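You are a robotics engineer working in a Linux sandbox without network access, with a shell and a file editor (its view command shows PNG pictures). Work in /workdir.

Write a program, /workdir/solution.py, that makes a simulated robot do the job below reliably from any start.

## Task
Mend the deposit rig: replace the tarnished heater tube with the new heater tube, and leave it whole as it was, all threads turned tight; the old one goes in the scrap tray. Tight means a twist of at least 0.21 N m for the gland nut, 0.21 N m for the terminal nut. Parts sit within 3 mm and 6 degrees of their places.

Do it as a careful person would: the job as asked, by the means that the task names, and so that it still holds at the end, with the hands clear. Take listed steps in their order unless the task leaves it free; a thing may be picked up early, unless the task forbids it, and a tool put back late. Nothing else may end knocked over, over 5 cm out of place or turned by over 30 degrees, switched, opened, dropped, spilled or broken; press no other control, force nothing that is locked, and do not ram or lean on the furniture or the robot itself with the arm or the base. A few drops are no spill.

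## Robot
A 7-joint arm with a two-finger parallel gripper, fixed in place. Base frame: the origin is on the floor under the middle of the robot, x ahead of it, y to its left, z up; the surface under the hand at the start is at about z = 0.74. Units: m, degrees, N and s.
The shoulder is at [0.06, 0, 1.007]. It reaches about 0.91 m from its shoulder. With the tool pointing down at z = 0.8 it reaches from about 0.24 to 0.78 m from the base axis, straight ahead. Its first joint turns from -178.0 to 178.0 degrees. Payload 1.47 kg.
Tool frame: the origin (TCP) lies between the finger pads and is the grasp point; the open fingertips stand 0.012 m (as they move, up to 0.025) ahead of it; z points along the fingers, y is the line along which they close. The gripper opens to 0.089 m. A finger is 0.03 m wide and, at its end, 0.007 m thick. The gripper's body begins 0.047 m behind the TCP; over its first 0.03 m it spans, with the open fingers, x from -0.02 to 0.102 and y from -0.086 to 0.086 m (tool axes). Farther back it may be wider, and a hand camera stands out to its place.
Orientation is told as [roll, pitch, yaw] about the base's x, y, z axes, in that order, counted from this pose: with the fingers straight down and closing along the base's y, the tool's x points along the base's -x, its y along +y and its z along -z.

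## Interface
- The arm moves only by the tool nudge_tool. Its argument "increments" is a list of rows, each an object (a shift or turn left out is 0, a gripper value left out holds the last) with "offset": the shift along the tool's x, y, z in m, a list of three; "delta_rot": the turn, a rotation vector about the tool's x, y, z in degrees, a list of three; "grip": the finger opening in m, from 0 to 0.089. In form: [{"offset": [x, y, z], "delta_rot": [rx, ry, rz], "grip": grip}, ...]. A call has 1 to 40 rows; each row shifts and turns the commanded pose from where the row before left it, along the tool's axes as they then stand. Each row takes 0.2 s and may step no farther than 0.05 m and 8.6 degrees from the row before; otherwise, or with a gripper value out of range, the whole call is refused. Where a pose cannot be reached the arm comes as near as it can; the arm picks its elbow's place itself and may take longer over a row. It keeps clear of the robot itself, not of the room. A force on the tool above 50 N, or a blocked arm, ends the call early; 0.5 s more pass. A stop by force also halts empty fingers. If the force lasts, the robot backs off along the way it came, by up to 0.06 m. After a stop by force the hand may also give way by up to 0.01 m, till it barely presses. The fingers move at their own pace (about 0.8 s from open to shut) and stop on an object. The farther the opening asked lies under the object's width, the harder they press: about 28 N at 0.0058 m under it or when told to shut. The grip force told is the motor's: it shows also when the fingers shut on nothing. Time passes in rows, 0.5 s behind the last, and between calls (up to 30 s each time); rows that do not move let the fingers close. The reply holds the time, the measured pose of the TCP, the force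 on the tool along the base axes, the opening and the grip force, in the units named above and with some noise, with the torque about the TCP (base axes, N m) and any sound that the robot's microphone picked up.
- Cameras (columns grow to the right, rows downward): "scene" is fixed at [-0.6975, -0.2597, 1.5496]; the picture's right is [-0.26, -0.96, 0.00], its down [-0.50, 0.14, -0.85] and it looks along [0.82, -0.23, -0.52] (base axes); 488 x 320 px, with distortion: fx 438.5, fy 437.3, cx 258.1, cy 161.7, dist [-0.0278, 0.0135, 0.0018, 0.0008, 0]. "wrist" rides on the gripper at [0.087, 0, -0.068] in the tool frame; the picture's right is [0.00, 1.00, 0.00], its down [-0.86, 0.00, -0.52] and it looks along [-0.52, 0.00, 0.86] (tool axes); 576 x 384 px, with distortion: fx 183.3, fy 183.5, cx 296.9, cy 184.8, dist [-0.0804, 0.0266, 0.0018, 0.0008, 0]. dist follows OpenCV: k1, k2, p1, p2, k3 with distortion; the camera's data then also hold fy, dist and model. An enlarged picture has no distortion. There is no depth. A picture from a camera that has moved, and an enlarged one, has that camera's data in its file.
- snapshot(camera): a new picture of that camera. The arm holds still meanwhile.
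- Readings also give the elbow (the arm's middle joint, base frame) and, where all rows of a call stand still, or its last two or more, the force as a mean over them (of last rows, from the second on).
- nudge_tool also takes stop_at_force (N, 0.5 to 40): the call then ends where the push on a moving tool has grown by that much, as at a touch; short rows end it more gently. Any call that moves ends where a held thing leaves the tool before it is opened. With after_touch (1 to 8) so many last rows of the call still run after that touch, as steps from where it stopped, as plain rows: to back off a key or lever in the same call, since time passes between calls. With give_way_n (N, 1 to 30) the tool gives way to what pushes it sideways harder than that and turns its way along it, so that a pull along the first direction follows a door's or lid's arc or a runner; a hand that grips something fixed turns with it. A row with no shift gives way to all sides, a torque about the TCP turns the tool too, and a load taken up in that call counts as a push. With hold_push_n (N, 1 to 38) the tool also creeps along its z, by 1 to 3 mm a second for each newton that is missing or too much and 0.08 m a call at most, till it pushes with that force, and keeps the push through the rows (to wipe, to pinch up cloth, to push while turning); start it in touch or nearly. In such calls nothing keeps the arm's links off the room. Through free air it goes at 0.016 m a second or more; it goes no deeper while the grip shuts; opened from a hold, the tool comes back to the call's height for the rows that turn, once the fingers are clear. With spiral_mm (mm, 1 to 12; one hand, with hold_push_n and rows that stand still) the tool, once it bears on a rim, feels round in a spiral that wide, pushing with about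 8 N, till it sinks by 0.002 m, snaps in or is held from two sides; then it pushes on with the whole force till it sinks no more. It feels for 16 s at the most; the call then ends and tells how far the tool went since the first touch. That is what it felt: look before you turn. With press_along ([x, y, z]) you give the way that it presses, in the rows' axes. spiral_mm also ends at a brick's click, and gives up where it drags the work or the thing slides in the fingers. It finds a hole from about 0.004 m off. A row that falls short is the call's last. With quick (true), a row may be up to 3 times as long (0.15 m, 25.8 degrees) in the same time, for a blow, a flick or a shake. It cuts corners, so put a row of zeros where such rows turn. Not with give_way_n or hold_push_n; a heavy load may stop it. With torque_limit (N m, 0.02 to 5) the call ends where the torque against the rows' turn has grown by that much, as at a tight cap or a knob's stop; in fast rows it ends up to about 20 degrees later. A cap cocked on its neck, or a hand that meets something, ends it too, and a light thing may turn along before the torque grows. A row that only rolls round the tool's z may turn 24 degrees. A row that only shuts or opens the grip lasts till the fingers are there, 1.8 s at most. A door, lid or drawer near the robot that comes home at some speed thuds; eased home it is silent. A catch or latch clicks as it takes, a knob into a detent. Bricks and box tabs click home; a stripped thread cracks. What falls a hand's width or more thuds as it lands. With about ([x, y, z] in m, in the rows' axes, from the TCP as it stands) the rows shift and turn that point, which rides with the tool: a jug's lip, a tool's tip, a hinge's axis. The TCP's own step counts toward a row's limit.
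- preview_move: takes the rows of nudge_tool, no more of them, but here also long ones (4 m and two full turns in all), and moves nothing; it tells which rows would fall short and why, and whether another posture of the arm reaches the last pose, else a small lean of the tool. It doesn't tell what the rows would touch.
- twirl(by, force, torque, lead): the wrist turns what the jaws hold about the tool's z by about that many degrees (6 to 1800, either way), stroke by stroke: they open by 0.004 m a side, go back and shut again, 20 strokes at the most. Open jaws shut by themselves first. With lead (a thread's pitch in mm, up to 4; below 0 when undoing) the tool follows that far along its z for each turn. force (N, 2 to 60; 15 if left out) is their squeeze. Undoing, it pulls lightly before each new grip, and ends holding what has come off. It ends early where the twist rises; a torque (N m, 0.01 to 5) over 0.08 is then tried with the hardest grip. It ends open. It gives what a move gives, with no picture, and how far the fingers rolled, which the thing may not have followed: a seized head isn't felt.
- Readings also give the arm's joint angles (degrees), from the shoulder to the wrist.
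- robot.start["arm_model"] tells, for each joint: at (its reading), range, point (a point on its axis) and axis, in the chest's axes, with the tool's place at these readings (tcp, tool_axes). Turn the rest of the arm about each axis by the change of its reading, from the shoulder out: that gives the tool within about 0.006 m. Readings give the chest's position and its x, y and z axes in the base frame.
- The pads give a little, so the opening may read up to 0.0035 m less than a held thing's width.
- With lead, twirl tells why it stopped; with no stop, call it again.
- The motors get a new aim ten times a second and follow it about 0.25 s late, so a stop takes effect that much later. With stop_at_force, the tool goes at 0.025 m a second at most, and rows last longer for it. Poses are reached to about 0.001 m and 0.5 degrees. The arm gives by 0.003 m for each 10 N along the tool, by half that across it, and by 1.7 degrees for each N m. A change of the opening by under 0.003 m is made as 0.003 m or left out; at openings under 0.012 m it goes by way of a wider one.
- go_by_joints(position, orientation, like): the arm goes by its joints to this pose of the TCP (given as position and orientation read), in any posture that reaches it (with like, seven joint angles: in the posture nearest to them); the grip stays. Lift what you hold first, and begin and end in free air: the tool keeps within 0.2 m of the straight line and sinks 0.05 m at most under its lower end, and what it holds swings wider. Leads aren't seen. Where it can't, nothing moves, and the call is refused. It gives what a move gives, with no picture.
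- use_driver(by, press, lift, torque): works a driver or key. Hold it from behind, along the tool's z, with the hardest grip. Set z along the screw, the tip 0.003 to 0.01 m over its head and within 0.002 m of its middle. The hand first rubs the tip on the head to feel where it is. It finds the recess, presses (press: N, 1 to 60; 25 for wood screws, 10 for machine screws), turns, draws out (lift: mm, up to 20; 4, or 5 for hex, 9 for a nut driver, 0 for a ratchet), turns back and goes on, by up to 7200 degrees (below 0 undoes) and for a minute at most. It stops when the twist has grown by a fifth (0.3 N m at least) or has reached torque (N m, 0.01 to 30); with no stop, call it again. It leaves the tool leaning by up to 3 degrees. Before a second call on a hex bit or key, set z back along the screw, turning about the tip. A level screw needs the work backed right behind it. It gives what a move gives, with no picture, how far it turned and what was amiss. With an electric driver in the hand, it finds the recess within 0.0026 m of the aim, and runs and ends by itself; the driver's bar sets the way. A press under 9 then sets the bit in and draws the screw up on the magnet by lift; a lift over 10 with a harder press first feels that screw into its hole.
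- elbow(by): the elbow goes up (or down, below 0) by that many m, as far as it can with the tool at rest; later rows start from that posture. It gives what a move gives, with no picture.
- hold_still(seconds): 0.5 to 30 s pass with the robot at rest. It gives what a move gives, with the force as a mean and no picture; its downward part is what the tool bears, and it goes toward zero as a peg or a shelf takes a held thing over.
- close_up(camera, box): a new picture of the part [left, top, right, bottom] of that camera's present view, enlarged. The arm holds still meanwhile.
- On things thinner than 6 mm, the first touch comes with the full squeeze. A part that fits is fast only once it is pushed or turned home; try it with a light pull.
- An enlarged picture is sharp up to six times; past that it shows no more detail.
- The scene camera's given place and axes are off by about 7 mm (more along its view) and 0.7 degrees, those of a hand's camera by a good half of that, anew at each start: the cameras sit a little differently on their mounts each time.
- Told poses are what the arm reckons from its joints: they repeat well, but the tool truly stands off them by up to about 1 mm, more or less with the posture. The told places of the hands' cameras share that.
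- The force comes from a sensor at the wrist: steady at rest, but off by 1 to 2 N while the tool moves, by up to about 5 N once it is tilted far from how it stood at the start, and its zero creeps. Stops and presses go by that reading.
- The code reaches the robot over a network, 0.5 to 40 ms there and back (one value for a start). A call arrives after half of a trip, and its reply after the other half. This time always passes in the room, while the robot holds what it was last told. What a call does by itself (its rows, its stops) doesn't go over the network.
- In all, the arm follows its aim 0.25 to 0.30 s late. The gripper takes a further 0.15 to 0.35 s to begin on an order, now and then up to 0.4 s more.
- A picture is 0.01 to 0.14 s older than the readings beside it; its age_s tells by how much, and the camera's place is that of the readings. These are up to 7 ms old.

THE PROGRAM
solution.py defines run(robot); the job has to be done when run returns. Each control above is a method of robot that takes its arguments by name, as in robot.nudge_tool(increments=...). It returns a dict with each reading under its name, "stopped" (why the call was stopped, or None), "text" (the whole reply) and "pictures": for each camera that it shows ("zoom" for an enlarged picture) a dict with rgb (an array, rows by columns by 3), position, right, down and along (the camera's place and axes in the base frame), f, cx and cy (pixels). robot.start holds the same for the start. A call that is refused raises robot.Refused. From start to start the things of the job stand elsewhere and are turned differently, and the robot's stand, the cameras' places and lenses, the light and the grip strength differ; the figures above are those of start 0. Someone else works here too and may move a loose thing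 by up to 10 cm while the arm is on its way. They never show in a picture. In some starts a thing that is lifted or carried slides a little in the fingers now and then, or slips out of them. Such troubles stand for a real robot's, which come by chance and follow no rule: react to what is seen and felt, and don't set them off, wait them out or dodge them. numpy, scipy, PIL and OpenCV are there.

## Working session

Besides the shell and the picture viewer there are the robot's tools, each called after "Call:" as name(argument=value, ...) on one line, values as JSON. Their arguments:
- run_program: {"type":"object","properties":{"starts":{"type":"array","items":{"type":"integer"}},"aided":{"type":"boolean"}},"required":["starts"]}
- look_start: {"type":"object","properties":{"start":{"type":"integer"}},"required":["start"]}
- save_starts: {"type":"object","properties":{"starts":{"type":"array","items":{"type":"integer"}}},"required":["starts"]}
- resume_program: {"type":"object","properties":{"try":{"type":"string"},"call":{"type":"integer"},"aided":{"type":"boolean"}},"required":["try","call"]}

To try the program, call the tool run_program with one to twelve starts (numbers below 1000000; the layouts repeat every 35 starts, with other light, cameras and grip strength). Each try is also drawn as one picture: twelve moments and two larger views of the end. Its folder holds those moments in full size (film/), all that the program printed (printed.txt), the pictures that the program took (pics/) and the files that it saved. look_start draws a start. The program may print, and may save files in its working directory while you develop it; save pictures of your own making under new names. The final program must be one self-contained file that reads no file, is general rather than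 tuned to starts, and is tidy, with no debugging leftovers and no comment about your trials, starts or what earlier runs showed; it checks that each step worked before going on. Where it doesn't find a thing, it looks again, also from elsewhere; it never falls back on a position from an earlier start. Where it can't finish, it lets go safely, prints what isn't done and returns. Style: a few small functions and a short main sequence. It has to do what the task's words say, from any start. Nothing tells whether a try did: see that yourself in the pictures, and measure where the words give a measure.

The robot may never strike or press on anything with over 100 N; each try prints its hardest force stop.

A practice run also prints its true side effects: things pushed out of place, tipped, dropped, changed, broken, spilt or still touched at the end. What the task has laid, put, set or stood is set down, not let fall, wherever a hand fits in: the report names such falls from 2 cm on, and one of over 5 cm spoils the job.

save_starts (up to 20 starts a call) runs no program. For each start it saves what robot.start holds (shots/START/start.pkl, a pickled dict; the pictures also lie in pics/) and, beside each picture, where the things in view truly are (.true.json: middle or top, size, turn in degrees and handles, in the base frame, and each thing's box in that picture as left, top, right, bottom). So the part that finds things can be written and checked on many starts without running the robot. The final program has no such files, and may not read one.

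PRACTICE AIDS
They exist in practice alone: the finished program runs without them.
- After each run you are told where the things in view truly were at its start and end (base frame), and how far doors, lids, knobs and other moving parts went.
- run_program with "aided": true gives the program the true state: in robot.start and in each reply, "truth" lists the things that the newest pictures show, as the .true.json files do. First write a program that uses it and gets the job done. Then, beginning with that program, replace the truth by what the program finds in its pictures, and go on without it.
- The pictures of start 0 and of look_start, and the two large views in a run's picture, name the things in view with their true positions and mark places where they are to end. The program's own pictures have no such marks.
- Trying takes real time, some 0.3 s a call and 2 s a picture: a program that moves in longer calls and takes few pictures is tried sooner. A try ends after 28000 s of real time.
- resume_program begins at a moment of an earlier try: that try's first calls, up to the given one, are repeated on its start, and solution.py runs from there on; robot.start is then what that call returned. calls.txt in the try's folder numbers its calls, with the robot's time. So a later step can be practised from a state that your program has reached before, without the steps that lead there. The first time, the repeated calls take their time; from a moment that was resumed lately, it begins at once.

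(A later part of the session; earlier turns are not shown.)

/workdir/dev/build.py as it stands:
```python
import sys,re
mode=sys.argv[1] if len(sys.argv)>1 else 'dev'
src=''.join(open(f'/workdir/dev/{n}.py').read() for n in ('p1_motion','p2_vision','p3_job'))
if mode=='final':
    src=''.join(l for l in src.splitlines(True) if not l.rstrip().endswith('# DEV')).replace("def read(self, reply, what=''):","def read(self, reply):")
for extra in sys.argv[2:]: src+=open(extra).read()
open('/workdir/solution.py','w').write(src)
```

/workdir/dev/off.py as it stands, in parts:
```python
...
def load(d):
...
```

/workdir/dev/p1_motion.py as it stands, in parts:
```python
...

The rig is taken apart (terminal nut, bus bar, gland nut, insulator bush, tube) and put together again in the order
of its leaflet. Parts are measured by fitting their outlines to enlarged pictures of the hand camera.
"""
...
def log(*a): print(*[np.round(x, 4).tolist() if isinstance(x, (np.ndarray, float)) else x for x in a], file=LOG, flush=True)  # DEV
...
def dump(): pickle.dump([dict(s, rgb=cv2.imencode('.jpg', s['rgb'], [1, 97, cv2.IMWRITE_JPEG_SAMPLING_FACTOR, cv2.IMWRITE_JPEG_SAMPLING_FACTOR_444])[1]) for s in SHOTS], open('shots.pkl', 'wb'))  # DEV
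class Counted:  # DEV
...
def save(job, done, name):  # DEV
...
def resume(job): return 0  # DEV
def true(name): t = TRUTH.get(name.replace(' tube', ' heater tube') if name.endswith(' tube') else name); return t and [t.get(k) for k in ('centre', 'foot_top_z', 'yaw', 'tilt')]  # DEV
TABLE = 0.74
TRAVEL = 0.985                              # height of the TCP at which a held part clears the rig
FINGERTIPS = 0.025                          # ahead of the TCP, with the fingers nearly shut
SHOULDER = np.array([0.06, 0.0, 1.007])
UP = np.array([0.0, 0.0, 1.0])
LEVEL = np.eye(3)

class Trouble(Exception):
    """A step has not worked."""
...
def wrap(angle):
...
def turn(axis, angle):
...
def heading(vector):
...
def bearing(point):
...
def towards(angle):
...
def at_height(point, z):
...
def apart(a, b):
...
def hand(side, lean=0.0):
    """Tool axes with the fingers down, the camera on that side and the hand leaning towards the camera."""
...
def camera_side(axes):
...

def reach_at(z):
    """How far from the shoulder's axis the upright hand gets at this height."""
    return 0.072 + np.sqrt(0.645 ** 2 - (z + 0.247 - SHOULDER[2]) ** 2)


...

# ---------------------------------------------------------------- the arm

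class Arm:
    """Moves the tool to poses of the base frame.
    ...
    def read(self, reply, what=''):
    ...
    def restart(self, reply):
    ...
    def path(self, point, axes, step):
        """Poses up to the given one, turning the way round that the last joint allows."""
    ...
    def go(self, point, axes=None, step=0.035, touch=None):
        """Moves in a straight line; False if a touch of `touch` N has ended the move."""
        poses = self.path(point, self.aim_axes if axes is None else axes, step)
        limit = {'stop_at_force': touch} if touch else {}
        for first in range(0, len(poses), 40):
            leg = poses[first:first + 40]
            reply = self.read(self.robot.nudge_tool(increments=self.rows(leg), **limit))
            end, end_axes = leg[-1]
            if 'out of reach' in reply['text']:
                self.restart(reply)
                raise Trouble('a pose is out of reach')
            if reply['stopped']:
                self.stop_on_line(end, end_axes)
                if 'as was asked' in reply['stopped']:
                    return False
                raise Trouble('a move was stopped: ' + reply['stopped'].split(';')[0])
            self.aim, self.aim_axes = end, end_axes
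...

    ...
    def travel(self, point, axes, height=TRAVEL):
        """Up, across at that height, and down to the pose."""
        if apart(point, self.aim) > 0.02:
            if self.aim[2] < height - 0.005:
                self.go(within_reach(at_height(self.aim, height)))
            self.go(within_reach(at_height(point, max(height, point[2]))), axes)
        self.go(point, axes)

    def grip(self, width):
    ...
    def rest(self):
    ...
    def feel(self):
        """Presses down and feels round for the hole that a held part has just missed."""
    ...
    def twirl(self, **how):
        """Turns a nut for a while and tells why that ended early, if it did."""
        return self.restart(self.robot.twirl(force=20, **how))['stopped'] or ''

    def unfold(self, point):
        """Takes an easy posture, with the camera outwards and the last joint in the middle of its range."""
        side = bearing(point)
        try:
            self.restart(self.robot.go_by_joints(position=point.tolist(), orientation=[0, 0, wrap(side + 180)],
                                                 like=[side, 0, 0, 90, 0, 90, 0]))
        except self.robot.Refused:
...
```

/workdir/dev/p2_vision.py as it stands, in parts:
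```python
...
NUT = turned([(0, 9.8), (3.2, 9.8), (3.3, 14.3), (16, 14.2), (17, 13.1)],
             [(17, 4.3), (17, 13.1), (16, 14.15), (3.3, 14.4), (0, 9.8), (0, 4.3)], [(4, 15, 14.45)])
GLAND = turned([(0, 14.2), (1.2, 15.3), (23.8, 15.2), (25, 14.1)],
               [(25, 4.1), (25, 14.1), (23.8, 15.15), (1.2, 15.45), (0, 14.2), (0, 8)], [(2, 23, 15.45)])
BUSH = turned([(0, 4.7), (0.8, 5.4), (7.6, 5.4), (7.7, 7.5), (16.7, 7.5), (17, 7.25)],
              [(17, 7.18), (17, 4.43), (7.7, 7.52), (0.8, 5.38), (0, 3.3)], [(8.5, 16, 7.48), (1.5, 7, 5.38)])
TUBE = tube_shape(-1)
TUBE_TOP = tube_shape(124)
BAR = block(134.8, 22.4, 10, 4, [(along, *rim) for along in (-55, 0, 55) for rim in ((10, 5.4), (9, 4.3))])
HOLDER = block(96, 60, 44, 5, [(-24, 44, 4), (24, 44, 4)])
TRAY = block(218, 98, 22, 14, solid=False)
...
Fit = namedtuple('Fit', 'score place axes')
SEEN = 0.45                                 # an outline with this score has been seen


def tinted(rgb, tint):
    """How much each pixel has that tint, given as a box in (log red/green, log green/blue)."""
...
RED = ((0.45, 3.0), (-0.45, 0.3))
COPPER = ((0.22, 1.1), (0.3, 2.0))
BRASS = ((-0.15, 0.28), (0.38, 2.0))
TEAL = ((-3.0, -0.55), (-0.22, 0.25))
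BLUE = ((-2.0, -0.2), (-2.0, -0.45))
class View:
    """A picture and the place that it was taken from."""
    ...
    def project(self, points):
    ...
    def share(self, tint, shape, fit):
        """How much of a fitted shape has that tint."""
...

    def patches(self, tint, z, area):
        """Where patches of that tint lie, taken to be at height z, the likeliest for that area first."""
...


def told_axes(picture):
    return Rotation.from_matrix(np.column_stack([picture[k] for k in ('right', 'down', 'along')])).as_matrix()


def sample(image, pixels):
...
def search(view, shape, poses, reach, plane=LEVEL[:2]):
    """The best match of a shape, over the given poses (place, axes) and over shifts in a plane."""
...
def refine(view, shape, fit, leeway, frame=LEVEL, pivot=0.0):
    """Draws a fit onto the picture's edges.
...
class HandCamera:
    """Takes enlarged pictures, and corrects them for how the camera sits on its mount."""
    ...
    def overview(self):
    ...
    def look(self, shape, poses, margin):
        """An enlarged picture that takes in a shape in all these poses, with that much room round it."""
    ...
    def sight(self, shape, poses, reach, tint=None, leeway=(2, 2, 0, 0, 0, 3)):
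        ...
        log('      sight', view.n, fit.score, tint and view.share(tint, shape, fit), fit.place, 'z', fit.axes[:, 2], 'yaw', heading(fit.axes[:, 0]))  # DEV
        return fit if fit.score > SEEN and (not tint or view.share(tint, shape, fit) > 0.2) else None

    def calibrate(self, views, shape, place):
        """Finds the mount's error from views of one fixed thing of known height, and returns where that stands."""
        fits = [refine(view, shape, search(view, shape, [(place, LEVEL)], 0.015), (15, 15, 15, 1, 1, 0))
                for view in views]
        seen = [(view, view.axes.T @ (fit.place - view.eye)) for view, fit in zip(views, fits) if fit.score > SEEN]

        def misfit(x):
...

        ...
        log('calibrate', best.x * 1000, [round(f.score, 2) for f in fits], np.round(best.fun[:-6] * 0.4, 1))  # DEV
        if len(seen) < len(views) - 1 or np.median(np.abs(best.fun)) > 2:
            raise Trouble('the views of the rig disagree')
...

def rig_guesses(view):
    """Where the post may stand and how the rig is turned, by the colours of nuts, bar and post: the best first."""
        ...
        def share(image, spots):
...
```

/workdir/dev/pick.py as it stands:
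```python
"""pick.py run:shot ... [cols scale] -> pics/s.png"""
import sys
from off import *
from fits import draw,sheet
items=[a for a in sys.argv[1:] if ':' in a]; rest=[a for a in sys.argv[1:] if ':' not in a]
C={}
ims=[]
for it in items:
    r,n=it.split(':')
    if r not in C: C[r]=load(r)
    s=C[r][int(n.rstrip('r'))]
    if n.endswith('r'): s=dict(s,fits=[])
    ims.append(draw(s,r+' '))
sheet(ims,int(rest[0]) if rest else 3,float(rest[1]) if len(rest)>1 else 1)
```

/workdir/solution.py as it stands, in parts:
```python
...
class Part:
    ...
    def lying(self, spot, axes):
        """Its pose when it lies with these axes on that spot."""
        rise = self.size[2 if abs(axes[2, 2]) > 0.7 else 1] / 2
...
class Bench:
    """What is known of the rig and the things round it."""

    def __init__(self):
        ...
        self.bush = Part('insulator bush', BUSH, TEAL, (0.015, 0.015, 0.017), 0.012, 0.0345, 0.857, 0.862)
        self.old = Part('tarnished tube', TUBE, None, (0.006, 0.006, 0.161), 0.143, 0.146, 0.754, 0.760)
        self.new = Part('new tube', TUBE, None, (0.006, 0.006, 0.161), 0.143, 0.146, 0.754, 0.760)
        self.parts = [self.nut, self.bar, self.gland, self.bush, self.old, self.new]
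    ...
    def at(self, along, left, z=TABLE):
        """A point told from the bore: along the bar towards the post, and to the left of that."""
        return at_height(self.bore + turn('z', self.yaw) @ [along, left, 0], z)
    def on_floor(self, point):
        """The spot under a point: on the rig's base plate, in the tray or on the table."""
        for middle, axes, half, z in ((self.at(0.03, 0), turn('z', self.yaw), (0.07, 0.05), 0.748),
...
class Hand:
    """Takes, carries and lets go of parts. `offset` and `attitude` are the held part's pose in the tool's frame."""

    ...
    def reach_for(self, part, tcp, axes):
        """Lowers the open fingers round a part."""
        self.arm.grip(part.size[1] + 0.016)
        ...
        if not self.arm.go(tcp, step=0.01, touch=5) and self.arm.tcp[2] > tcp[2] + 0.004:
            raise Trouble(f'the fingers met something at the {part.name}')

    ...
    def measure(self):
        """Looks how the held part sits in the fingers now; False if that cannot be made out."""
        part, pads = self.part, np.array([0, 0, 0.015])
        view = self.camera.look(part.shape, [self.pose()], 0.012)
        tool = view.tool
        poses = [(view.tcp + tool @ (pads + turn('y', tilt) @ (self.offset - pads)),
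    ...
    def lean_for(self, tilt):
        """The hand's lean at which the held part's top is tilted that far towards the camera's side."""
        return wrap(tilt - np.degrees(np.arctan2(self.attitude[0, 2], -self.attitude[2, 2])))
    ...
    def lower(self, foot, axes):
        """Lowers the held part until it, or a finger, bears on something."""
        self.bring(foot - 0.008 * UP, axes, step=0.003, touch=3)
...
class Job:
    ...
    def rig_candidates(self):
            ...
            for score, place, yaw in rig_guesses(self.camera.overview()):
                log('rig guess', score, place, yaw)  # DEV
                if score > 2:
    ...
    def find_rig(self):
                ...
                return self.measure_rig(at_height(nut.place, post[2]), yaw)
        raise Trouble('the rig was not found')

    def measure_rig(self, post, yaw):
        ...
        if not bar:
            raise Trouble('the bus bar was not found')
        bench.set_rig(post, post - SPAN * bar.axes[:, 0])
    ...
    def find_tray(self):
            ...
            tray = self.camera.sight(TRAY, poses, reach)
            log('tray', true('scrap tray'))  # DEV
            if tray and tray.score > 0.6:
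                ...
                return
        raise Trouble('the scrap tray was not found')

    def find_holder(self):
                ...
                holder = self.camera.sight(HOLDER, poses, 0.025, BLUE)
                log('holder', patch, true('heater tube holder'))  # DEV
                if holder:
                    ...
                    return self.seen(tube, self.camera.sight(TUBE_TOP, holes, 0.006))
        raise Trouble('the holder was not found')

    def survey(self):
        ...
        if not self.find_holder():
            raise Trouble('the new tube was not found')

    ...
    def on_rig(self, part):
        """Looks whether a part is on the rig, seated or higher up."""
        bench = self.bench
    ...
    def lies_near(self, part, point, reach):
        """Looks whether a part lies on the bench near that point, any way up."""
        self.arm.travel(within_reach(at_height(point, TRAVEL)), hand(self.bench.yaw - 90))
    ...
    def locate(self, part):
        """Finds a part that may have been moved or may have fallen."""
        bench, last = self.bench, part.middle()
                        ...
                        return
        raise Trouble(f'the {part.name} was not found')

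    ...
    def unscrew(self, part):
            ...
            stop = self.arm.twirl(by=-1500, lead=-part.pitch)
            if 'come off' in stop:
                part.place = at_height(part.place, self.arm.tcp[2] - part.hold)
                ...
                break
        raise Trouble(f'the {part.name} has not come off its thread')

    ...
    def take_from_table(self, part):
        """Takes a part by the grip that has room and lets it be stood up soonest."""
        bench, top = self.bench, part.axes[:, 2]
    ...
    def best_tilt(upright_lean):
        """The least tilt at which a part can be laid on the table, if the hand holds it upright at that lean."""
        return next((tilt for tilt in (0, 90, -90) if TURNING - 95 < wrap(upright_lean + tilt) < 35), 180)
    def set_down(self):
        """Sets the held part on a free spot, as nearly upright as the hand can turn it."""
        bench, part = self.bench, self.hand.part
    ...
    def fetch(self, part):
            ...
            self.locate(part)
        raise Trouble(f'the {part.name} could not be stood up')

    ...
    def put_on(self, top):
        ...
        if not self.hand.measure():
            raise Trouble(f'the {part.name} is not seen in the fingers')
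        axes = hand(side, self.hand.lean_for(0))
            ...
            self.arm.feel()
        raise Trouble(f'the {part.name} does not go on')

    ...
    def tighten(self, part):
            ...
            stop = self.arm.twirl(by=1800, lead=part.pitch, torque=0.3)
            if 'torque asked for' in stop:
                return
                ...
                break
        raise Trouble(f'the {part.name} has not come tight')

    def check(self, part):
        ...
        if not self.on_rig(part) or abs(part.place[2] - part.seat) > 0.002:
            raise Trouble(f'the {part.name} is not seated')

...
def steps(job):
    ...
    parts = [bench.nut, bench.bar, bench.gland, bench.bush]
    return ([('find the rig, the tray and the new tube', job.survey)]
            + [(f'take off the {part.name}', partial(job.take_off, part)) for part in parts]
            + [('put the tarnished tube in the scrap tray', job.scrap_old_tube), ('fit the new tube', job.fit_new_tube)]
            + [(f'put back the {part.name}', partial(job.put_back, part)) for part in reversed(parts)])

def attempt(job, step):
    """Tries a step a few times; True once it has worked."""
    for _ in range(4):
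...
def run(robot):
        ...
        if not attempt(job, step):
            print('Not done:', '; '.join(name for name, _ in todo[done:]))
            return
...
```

View /workdir/pics/s.png

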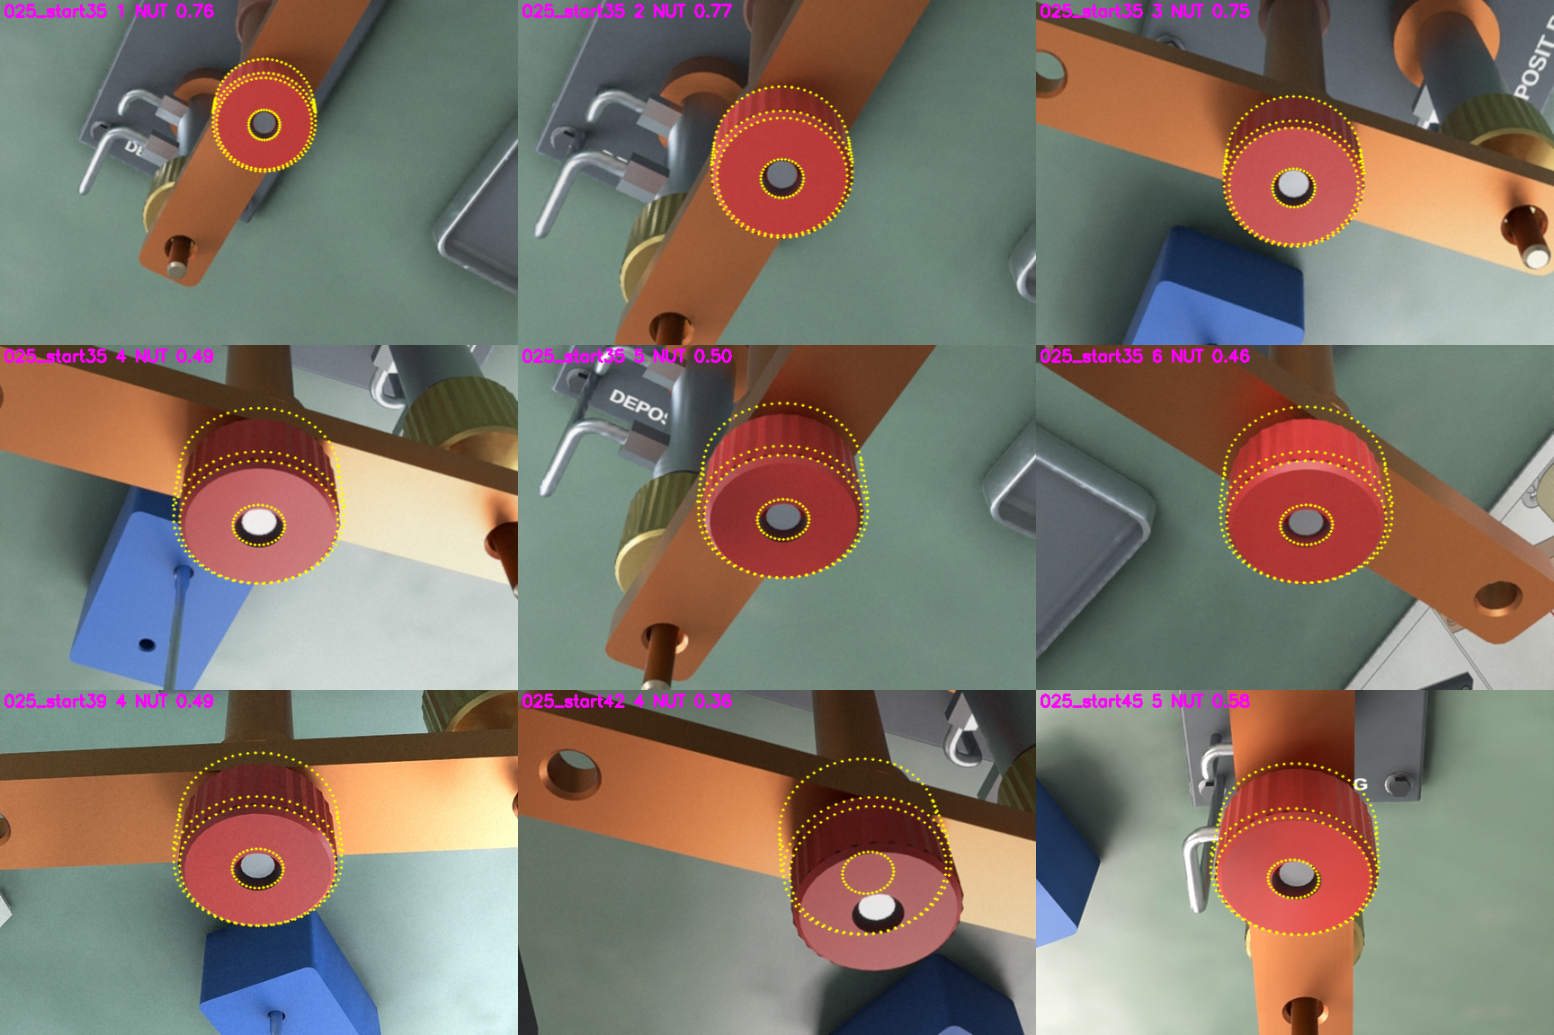

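```bash
cd /workdir && python - <<'E'
import pickle,glob,numpy as np
f=sorted(glob.glob('shots/*/start.pkl'))[0]
s=pickle.load(open(f,'rb'))
import pprint
pprint.pprint(s['arm_model'],width=200)
print(s['joint angles'],s['position'])
E
ls shots; python - <<'E'
import json,glob,numpy as np
for d in sorted(glob.glob('/workdir/shots/*'),key=lambda d:int(d.split('/')[-1])):
    T={}
    for f in glob.glob(d+'/pics/*.true.json'):
        j=json.load(open(f)); 
        for t in (j if isinstance(j,list) else j.get('things',[])): T[t['name']]=t
    g=T.get('gland nut'); h=T.get('new heater tube')
    if g: print(d[-2:],g['centre'],g['yaw'],round(np.hypot(g['centre'][0]-.06,g['centre'][1]),3),round(np.degrees(np.arctan2(g['centre'][1],g['centre'][0]-.06))-g['yaw']))
E
```

```text
{'at': [-74.58, -2.88, -1.14, 85.86, -0.04, 96.99, 104.24],
 'axis': [[0.0, 0.0, 1.0], [0.964, 0.2658, 0.0], [-0.0134, 0.0485, 0.9987], [0.9691, 0.2466, 0.001], [0.2446, -0.9619, 0.1222], [0.9691, 0.2465, 0.0003], [0.0005, -0.0004, -1.0]],
 'point': [[0.06, 0.0, 0.0], [0.06, 0.0, 0.0], [0.0561, 0.0142, 0.2926], [0.069, -0.0366, 0.2953], [0.1504, -0.3569, 0.414], [0.1504, -0.3569, 0.414], [0.1692, -0.4306, 0.3171]],
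 'range': [[-175.0, 175.0], [-116.0, 118.0], [-175.0, 175.0], [-3.0, 181.0], [-175.0, 175.0], [-95.0, 178.0], [-175.0, 175.0]],
 'slides': [False, False, False, False, False, False, False],
 'tcp': [0.1692, -0.4307, 0.1673],
 'tool_axes': [[-1.0, -0.0005, -0.0005], [-0.0005, 1.0, -0.0004], [0.0005, -0.0004, -1.0]]}
[-74.6, -2.9, -1.1, 85.9, 0.0, 97.0, 104.2] [0.1692, -0.4306, 1.1744]
0
1
10
11
12
13
14
15
16
17
18
19
2
3
4
5
6
7
8
9
/0 [0.37, -0.51, 0.867] -90.0 0.597 31
/1 [0.346, 0.516, 0.867] 45.0 0.59 16
/2 [0.51, -0.33, 0.867] 0.0 0.558 -36
/3 [0.61, 0.07, 0.867] 0.0 0.554 7
/4 [0.61, 0.07, 0.867] 0.0 0.554 7
/5 [0.382, 0.481, 0.867] 45.0 0.579 11
/6 [0.481, -0.382, 0.867] -45.0 0.568 3
/7 [0.51, 0.27, 0.867] 0.0 0.525 31
/8 [0.488, 0.445, 0.867] 45.0 0.617 1
/9 [0.51, -0.13, 0.867] 0.0 0.468 -16
10 [0.481, -0.453, 0.867] -45.0 0.618 -2
11 [0.56, -0.28, 0.867] 0.0 0.573 -29
12 [0.51, 0.37, 0.867] 0.0 0.583 39
13 [0.453, 0.481, 0.867] 45.0 0.621 6
14 [0.41, -0.453, 0.867] -45.0 0.572 -7
15 [0.56, 0.02, 0.867] 0.0 0.5 2
16 [0.51, -0.23, 0.867] 0.0 0.505 -27
17 [0.41, -0.382, 0.867] -45.0 0.518 -3
18 [0.56, 0.02, 0.867] 0.0 0.5 2
19 [0.56, -0.28, 0.867] 0.0 0.573 -29
```

```bash
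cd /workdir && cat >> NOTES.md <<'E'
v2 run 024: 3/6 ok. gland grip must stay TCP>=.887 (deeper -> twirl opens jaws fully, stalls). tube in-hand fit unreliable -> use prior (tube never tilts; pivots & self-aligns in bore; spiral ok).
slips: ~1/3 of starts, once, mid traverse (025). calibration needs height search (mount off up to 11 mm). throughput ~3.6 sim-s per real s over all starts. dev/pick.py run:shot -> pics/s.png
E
cp -r dev dev_v2_backup 2>/dev/null; python - <<'E'
import re
p='/workdir/dev/p1_motion.py'; s=open(p).read()
a=s.index('def reach_at(z):'); b=s.index('# ---------------------------------------------------------------- the arm')
s=s[:a]+'''def overreach(point, axes):
    """How far a pose lies beyond the stretched arm."""
    x, y, z = axes.T @ (SHOULDER - point) + [0, 0, 0.247]
    return np.hypot(np.hypot(x, y) - 0.076, z) - 0.641


def within_reach(point, axes):
    for _ in range(4):
        point = point - towards(bearing(point)) * max(0.0, overreach(point, axes))
    return point


'''+s[b:]
s=s.replace('''        """Moves in a straight line; False if a touch of `touch` N has ended the move."""
        poses = self.path(point, self.aim_axes if axes is None else axes, step)
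        limit''','''        """Moves in a straight line, in free air as far as the arm reaches; False if a touch of `touch` N ends it."""
        poses = self.path(point, self.aim_axes if axes is None else axes, step)
        if not touch:
            poses = [(within_reach(*pose), pose[1]) for pose in poses]
        limit''')
s=s.replace('''        if apart(point, self.aim) > 0.02:
            if self.aim[2] < height - 0.005:
                self.go(within_reach(at_height(self.aim, height)))
            self.go(within_reach(at_height(point, max(height, point[2]))), axes)
''','''        if apart(point, self.aim) > 0.02 or np.abs(axes - self.aim_axes).max() > 0.2:
            if self.aim[2] < height - 0.005:
                self.go(at_height(self.aim, height))
            self.go(at_height(point, max(height, point[2])), axes)
''')
s=s.replace('''        """Turns a nut for a while and tells why that ended early, if it did."""
        return self.restart(self.robot.twirl(force=20, **how))['stopped'] or ''
''','''        """Turns a nut until something ends that, and tells what."""
        for _ in range(8):
            stop = self.restart(self.robot.twirl(force=20, **how))['stopped']
            if stop or self.width > 0.06:
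                break
        return stop or ''
''')
s=s.replace('''        side = bearing(point)
        try:
''','''        side = bearing(point)
        point = within_reach(point, hand(side))
        try:
''')
open(p,'w').write(s)

p='/workdir/dev/p2_vision.py'; s=open(p).read()
a=s.index('    def patches(self'); b=s.index('def told_axes')
s=s[:a]+'''    def floor_plan(self, z):
        """A grid of level points at that height round the eye, and their colours."""
        steps = np.arange(-0.45, 0.45, GRID)
        grid = np.stack(np.meshgrid(steps, steps, [0.0]), axis=-1)[:, :, 0] + at_height(self.eye, z)
        return grid, sample(self.rgb, self.project(grid))

    def patches(self, tint, z, area):
        """Where patches of that tint lie, taken to be at height z, the likeliest for that area first."""
        grid, plan = self.floor_plan(z)
        _, labels, stats, _ = cv2.connectedComponentsWithStats((tinted(plan, tint) > 0.5).astype(np.uint8))
        misfit = np.abs(np.log(stats[:, cv2.CC_STAT_AREA] * GRID ** 2 / area))
        return [grid[labels == k].mean(axis=0) for k in np.argsort(misfit) if k and misfit[k] < 1.6]

    def streaks(self, z, length):
        """The middles of thin straight things of that length, the clearest first."""
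        grid, plan = self.floor_plan(z)
        ground = cv2.medianBlur(plan, 11).astype(np.float32)
        thin = np.minimum(np.abs(plan - ground).sum(axis=2) / (0.2 * ground.sum(axis=2) + 10), 1)
        x, y = np.mgrid[-55:56, -55:56][::-1] * GRID
        scores = np.zeros_like(thin)
        for angle in np.radians(range(0, 180, 2)):
            along, across = np.abs([x * np.cos(angle) + y * np.sin(angle), y * np.cos(angle) - x * np.sin(angle)])
            body = (along < length / 2) & (across < 0.002)
            beyond = (np.abs(along - length / 2 - 0.015) < 0.01) & (across < 0.002)
            beside = (along < length / 2) & (np.abs(across - 0.012) < 0.002)
            kernel = body / body.sum() - 0.7 * beyond / beyond.sum() - 0.7 * beside / beside.sum()
            scores = np.maximum(scores, cv2.filter2D(thin, -1, kernel))
        peaks = (scores > 0.25) & (scores == cv2.dilate(scores, np.ones((21, 21))))
        log('      streaks', [(round(float(s), 2), np.round(p[:2], 3).tolist()) for s, p in sorted(zip(scores[peaks], grid[peaks]), key=lambda k: -k[0])[:6]])  # DEV
        return grid[peaks][np.argsort(-scores[peaks])]


'''+s[b:]
s=s.replace('''SEEN = 0.45                                 # an outline with this score has been seen
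''','''SEEN = 0.45                                 # an outline with this score has been seen, if its tint is right
CLEAR = 0.6                                 # ... and with this score whatever its tint
GRID = 0.002
''')
s=s.replace('''        return fit if fit.score > SEEN and (not tint or view.share(tint, shape, fit) > 0.2) else None
''','''        seen = fit.score > SEEN and view.share(tint, shape, fit) > 0.2 if tint else fit.score > CLEAR
        return fit if seen else None
''')
s=s.replace('''        fits = [refine(view, shape, search(view, shape, [(place, LEVEL)], 0.015), (15, 15, 15, 1, 1, 0))
                for view in views]
        seen = [(view, view.axes.T @ (fit.place - view.eye)) for view, fit in zip(views, fits) if fit.score > SEEN]
''','''        poses = [(place + rise * UP, LEVEL) for rise in np.arange(-0.014, 0.015, 0.002)]
        fits = [refine(view, shape, search(view, shape, poses, 0.028), (15, 15, 15, 1, 1, 0)) for view in views]
        seen = [(view, view.axes.T @ (fit.place - view.eye)) for view, fit in zip(views, fits) if fit.score > CLEAR]
''')
s=s.replace("if len(seen) < len(views) - 1 or np.median(np.abs(best.fun)) > 2:","if len(seen) < len(views) - 1 or np.abs(best.fun).max() > 4:")
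open(p,'w').write(s)
E
cat > dev/p3_job.py <<'E'

# ---------------------------------------------------------------- the things on the bench

SPAN = 0.055                                # from the bore to the post
NECK_TOP = 0.8645
RIG_TOP = 0.915                             # of the tube and the stud
HOLDER_TOP = 0.784
TRAY_FLOOR = 0.744
TURNING = 17                                # the hand's lean on a part that it is to turn by a quarter
LAYING = 60                                 # ... and on an upright tube that it can also lay down


@dataclass(eq=False)
class Part:
    name: str
    shape: object
    tint: object
    size: tuple                             # length, width between the fingers, height
    waist: float                            # where the fingers take it, above its foot
    hold: float                             # height of the TCP above its foot, for a grip on the rig
    seat: float                             # height of its foot in the whole rig
    rest: float                             # ... and at most, when it has only been put on
    pitch: float = 0.0                      # of its thread, in mm
    home: object = None                     # where its foot belongs
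    place: object = None                    # where its foot was last seen or left
    axes: object = None

    def middle(self):
        return self.place + self.axes[:, 2] * self.size[2] / 2

    def raised(self):
        """Whether it is on the rig or in the holder."""
        return self.middle()[2] > 0.8

    def seated(self):
        return self.raised() and abs(self.place[2] - self.seat) < 0.0025

    def lying(self, spot, axes):
        """Its pose when it lies with these axes on that spot."""
        rise = self.size[2 if abs(axes[2, 2]) > 0.7 else 1] / 2
        return spot + rise * UP - axes[:, 2] * self.size[2] / 2, axes

    def ways_to_lie(self, spot):
        if self.shape is BAR:
            ways = [turn('z', yaw) for yaw in range(0, 180, 3)]
        elif self.shape is TUBE:
            ways = [turn('yz', (90, yaw)) for yaw in range(0, 180, 2)]
        else:
            ways = [LEVEL, turn('y', 180)] + [turn('yz', (90, yaw)) for yaw in range(0, 360, 10)]
        return [self.lying(spot, axes) for axes in ways]

    def balls(self):
        length, width, height = self.size
        way = self.axes[:, 0] * (length - width) + self.axes[:, 2] * max(0, height - width)
        return [(*(self.middle() + way * k), width / 2) for k in np.linspace(-0.5, 0.5, 13)]


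class Bench:
    """What is known of the rig and the things round it."""

    def __init__(self):
        self.nut = Part('terminal nut', NUT, RED, (0.028, 0.028, 0.017), 0.012, 0.028, 0.900, 0.911, 1.25)
        self.bar = Part('bus bar', BAR, COPPER, (0.134, 0.022, 0.010), 0.005, 0.0265, 0.890, 0.894)
        self.gland = Part('gland nut', GLAND, BRASS, (0.030, 0.030, 0.025), 0.012, 0.033, 0.855, 0.864, 1.5)
        self.bush = Part('insulator bush', BUSH, TEAL, (0.015, 0.015, 0.017), 0.012, 0.0345, 0.857, 0.862)
        self.old = Part('tarnished tube', TUBE, None, (0.006, 0.006, 0.161), 0.143, 0.146, 0.754, 0.775)
        self.new = Part('new tube', TUBE, None, (0.006, 0.006, 0.161), 0.143, 0.146, 0.754, 0.775)
        self.parts = [self.nut, self.bar, self.gland, self.bush, self.old, self.new]
        self.bore = self.yaw = self.tray = self.holder = None

    def set_rig(self, post, bore):
        self.bore, self.yaw = at_height(bore, TABLE), heading(post - bore)
        for part in self.parts:
            part.home = at_height(post if part in (self.nut, self.bar) else bore, part.seat)

    def at(self, along, left, z=TABLE):
        """A point told from the bore: along the bar towards the post, and to the left of that."""
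        return at_height(self.bore + turn('z', self.yaw) @ [along, left, 0], z)

    def side_for(self, lean):
        """The camera's side at which a hand with that lean gets at the rig."""
        return self.yaw if abs(lean) < 45 else bearing(self.bore) + 235

    def sockets(self):
        return [self.holder.place + self.holder.axes @ [along, 0, 0.004] for along in (-0.024, 0.024)]

    def over_tray(self, point):
        return (np.abs((point - self.tray.place) @ self.tray.axes)[:2] < (0.107, 0.047)).all()

    def on_floor(self, point):
        """The spot under a point: on the rig's base plate, in the tray or on the table."""
        if (np.abs((point - self.at(0.03, 0)) @ turn('z', self.yaw))[:2] < (0.07, 0.05)).all():
            return at_height(point, 0.748)
        return at_height(point, TRAY_FLOOR if self.over_tray(point) else TABLE)

    def balls(self, but):
        """All that is in the way, but for one part, as balls (x, y, z, radius)."""
        balls = [(*self.at(along, left, z), 0.012) for z in np.arange(0.75, 0.91, 0.01)
                 for along, left, top in ((0, 0, 0.855), (SPAN, 0, 0.905), (0, 0.02, 0.83), (0, 0.04, 0.85)) if z < top]
        balls += [(*(self.tray.place + self.tray.axes @ [x, y, 0.018]), 0.004) for x in np.linspace(-0.107, 0.107, 15)
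                  for y in np.linspace(-0.047, 0.047, 7) if abs(x) > 0.1 or abs(y) > 0.04]
        balls += [(*(self.holder.place + self.holder.axes @ [x, y, z]), 0.016)
                  for x in np.linspace(-0.034, 0.034, 5) for y in (-0.016, 0, 0.016) for z in (0.01, 0.032)]
        return np.array(balls + [ball for part in self.parts if part is not but for ball in part.balls()])

    def awkwardness(self, part, tcp, axes):
        """0 where the hand, open round a part, stays clear of all else and the arm gets there with ease."""
        balls = self.balls(part)
        local, finger = (balls[:, :3] - tcp) @ axes, part.size[1] / 2 + 0.015
        boxes = [((-0.016, -finger, -0.02), (0.016, finger, FINGERTIPS)),
                 ((-0.02, -finger - 0.03, -0.05), (0.02, finger + 0.03, -0.005)),
                 ((-0.03, -0.075, -0.09), (0.11, 0.075, -0.047)),
                 ((-0.05, -0.06, -0.35), (0.11, 0.06, -0.09))]
        gaps = [np.linalg.norm(local - np.clip(local, low, high), axis=1) - balls[:, 3] for low, high in boxes]
        lacks = [0.012 - np.min(gaps), overreach(tcp + 0.04 * UP, axes), 0.3 - apart(tcp - 0.25 * axes[:, 2], SHOULDER)]
        return 20000 * np.maximum(lacks, 0).sum()

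    def free_spots(self, part):
        """Spots on the table with room for a part, the handiest first."""
        balls, room = self.balls(part), max(part.size) / 2 + 0.035
        spots = [self.at(along, left) for along in (-0.14, -0.21) for left in np.arange(-0.36, 0.2, 0.07)]
        spots = [spot for spot in spots if (apart(spot, balls.T) > room + balls[:, 3]).all()]
        return sorted(spots, key=lambda spot: apart(spot, self.at(0, -0.16)))


def best_tilt(upright_lean):
    """The least tilt at which a part can be laid on the table, if the hand holds it upright at that lean."""
    return next((tilt for tilt in (0, 90, -90) if TURNING - 95 < wrap(upright_lean + tilt) < 35), 180)


# ---------------------------------------------------------------- the hand and what it holds

class Hand:
    """Takes, carries and lets go of parts. `offset` and `attitude` are the held part's pose in the tool's frame."""

    def __init__(self, arm, camera):
        self.arm, self.camera = arm, camera
        self.part = self.offset = self.attitude = None

    def reach_for(self, part, tcp, axes):
        """Lowers the open fingers round a part."""
        self.arm.grip(part.size[1] + 0.016)
        self.arm.travel(tcp + 0.04 * UP, axes)
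        if not self.arm.go(tcp, step=0.01, touch=5) and self.arm.tcp[2] > tcp[2] + 0.004:
            raise Trouble(f'the fingers met something at the {part.name}')

    def take(self, part, tcp, axes):
        self.reach_for(part, tcp, axes)
        self.arm.grip(0.0)
        self.note(part)

    def note(self, part):
        """Notes how a part sits in the fingers that have closed on it."""
        self.part = part
        top = self.arm.axes.T @ part.axes[:, 2]
        self.attitude = turn('y', np.degrees(np.arctan2(top[0], top[2])))
        self.offset = self.arm.axes.T @ (part.place - self.arm.tcp) * [1, 0, 1]
        self.make_sure()

    def holds(self):
        return self.part is not None and abs(self.arm.width - self.part.size[1]) < 0.003

    def make_sure(self):
        if not self.holds():
            raise Trouble(f'the {self.part.name} is not in the fingers')

    def pose(self):
        return self.arm.tcp + self.arm.axes @ self.offset, self.arm.axes @ self.attitude

    def measure(self):
        """Looks how the held part sits in the fingers now; False if that cannot be made out.

        A tube lies in the camera's line of sight, so it is taken to sit as it was gripped.
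        """
        part, pads = self.part, np.array([0, 0, 0.015])
        if part.shape is TUBE:
            return True
        view = self.camera.look(part.shape, [self.pose()], 0.012)
        tool = view.tool
        poses = [(view.tcp + tool @ (pads + turn('y', tilt) @ (self.offset - pads)),
                  tool @ turn('y', tilt) @ self.attitude) for tilt in range(-15, 16, 3)]
        fit = search(view, part.shape, poses, 0.014, tool.T[[0, 2]])
        fit = refine(view, part.shape, fit, (4, 1, 4, 0.3, 3, 0.3), tool, part.waist)
        log('      hold', view.n, part.name, fit.score, 'was', self.offset * 1000, 'is', tool.T @ (fit.place - view.tcp) * 1000, 'z', tool.T @ fit.axes[:, 2], fit.place, true(part.name))  # DEV
        if fit.score > SEEN:
            self.offset, self.attitude = tool.T @ (fit.place - view.tcp), tool.T @ fit.axes
        return fit.score > SEEN

    def lean_for(self, tilt):
        """The hand's lean at which the held part's top is tilted that far towards the camera's side."""
        return wrap(tilt - np.degrees(np.arctan2(self.attitude[0, 2], -self.attitude[2, 2])))

    def laying(self, spot, side, tilt):
        """The part's foot and the hand's axes when the held part lies on that spot with that tilt."""
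        axes = hand(side, self.lean_for(tilt))
        return self.part.lying(spot, axes @ self.attitude)[0], axes

    def bring(self, foot, axes, **how):
        self.arm.go(foot - axes @ self.offset, axes, **how)
        self.make_sure()

    def lift(self, height):
        """Draws the held part straight up until its foot is that high; one that is caught is left where it is."""
        rise = height - self.pose()[0][2]
        if rise > 0 and not self.arm.go(self.arm.aim + rise * UP, step=0.01, touch=15):
            name = self.part.name
            self.let_go()
            raise Trouble(f'the {name} does not come up')

    def carry(self, foot, axes):
        hanging = max(-(pose @ self.offset)[2] for pose in (axes, self.arm.aim_axes))
        self.arm.travel(foot - axes @ self.offset, axes, max(TRAVEL - 0.015, RIG_TOP + 0.02 + hanging))

    def lower(self, foot, axes):
        """Lowers the held part until it, or a finger, bears on something."""
        self.bring(foot - 0.008 * UP, axes, step=0.003, touch=3)
        log('      lowered', self.part.name, self.pose()[0])  # DEV

    def let_go(self):
        part, self.part = self.part, None
        part.place, part.axes = self.pose()
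        self.arm.grip(part.size[1] + 0.012)
        self.arm.go(self.arm.aim + 0.04 * UP, step=0.02)


# ---------------------------------------------------------------- finding things

class Finder:
    """Looks for things with the hand camera and notes them on the bench."""

    def __init__(self, arm, camera, bench):
        self.arm, self.camera, self.bench = arm, camera, bench

    def rig_candidates(self):
        guesses = [g for picture in self.arm.robot.start['pictures'].values() for g in rig_guesses(View(picture))]
        spots = [place for score, place, _ in sorted(guesses, key=lambda g: -g[0]) if score > 3]
        for spot in spots + [SHOULDER + 0.55 * towards(side) for side in (0, -45, 45, -90, 90)]:
            self.arm.unfold(at_height(spot - 0.1 * towards(bearing(spot)), 1.1))
            for score, place, yaw in rig_guesses(self.camera.overview()):
                log('rig guess', score, place, yaw)  # DEV
                if score > 2:
                    yield at_height(place, self.bench.nut.seat), yaw

    def rig(self):
        for post, yaw in self.rig_candidates():
            self.arm.go(at_height(post, 1.04), hand(bearing(post)))
            poses = [(post + rise * UP, LEVEL) for rise in (-0.008, 0, 0.008)]
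            nut = self.camera.sight(NUT, poses, 0.03, RED, (15, 15, 15, 0, 0, 0))
            if nut:
                return self.measure_rig(at_height(nut.place, post[2]), yaw)
        raise Trouble('the rig was not found')

    def measure_rig(self, post, yaw):
        arm, camera, bench = self.arm, self.camera, self.bench
        views = []
        for side, z in ((0, 1.02), (-100, 1.02), (-100, 0.95), (0, 0.95), (100, 0.95), (100, 1.02)):
            arm.go(at_height(post, z), hand(bearing(post) + side))
            views.append(camera.look(NUT, [(post, LEVEL)], 0.02))
        post = camera.calibrate(views, NUT, post)
        poses = [(at_height(post, bench.bar.seat), turn('z', yaw + k)) for k in range(-30, 31, 2)]
        bar = camera.sight(BAR, poses, 0.002, COPPER)
        if not bar:
            raise Trouble('the bus bar was not found')
        bench.set_rig(post, post - SPAN * bar.axes[:, 0])
        for part in bench.parts:
            part.place, part.axes = part.home, bar.axes

    def tray(self, lean=0):
        """Looks for the tray near where it was or should be, and then farther round."""
        bench = self.bench
        _, place, axes = bench.tray or (0, bench.at(0.04, -0.25), turn('z', bench.yaw - 90))
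        for along, left, reach, spread in ((0, -0.15, 0.01, 3), (0, -0.15, 0.12, 45), (-0.08, -0.22, 0.12, 90)):
            self.arm.travel(bench.at(along, left, 1.0), hand(bench.yaw - 90, lean))
            tray = self.camera.sight(TRAY, [(place, turn('z', k) @ axes) for k in range(-spread, spread + 1, 3)], reach)
            log('tray', true('scrap tray'))  # DEV
            if tray:
                bench.tray = tray
                return
        raise Trouble('the scrap tray was not found')

    def holder(self):
        """Finds the holder, and tells whether the new tube stands in it."""
        bench = self.bench
        for along, left in ((0.02, 0.14), (-0.1, 0.25), (0.15, 0.25)):
            self.arm.travel(bench.at(along, left, 1.04), hand(bench.yaw), 1.04)
            for patch in self.camera.overview().patches(BLUE, TABLE + 0.03, 0.008):
                if apart(patch, bench.at(0.05, 0.15)) > 0.3:
                    continue
                self.arm.go(at_height(patch, TRAVEL), hand(bearing(patch)))
                poses = [(at_height(patch, TABLE), turn('z', yaw)) for yaw in range(0, 180, 4)]
                holder = self.camera.sight(HOLDER, poses, 0.025, BLUE)
                log('holder', patch, true('heater tube holder'))  # DEV
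                if holder:
                    bench.holder = holder
                    return self.sight(bench.new, TUBE_TOP, [(socket, LEVEL) for socket in bench.sockets()], 0.006)
        raise Trouble('the holder was not found')

    def sight(self, part, shape, poses, reach, leeway=(2, 2, 0, 0, 0, 0)):
        fit = self.camera.sight(shape, poses, reach, part.tint, leeway)
        log('   seen', part.name, fit and fit.place, true(part.name))  # DEV
        if fit:
            part.place, part.axes = fit.place, fit.axes
        return fit is not None

    def on_rig(self, part):
        """Looks whether a part is on the rig, seated or higher up."""
        shape, highest = (TUBE_TOP, 0.8) if part.shape is TUBE else (part.shape, RIG_TOP + 0.002)
        leeway = (0.5, 0.5, 2, 0, 0, 2) if part.shape is BAR else (2, 2, 2, 0, 0, 0)
        for low, high in ((part.seat - 0.003, part.rest + 0.002), (part.rest, highest)):
            self.arm.travel(at_height(part.home, max(0.95, high + part.size[2] + 0.03)), hand(self.bench.yaw))
            poses = [(at_height(part.home, z), turn('z', self.bench.yaw)) for z in np.arange(low, high, 0.002)]
            if self.sight(part, shape, poses, 0.003, leeway):
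                return True
        return False

    def lies_near(self, part, point, reach):
        """Looks whether a part lies on the bench near that point, any way up."""
        self.arm.travel(at_height(point, TRAVEL), hand(self.bench.yaw - 90))
        return self.sight(part, part.shape, part.ways_to_lie(self.bench.on_floor(point)), reach, (3, 3, 1, 1, 1, 5))

    def lies_round(self, part, spot):
        """Looks over the bench round that spot, from two sides, and closely at what might be the part."""
        bench = self.bench
        for side in (-90, 60):
            self.arm.travel(at_height(spot, 1.0), hand(bench.yaw + side))
            view = self.camera.overview()
            if part.shape is TUBE:
                hints = [hint for hint in view.streaks(TABLE + 0.003, part.size[2])
                         if part is bench.old or apart(hint, bench.old.middle()) > 0.12]
            else:
                hints = view.patches(part.tint, TABLE + 0.01, part.size[0] * part.size[1])
            hints = [hint for hint in hints if apart(hint, spot) < 0.3]
            log('   hints', view.n, np.array(hints[:3]), true(part.name))  # DEV
            if any(self.lies_near(part, hint, 0.015) for hint in hints[:3]):
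                return True
        return False

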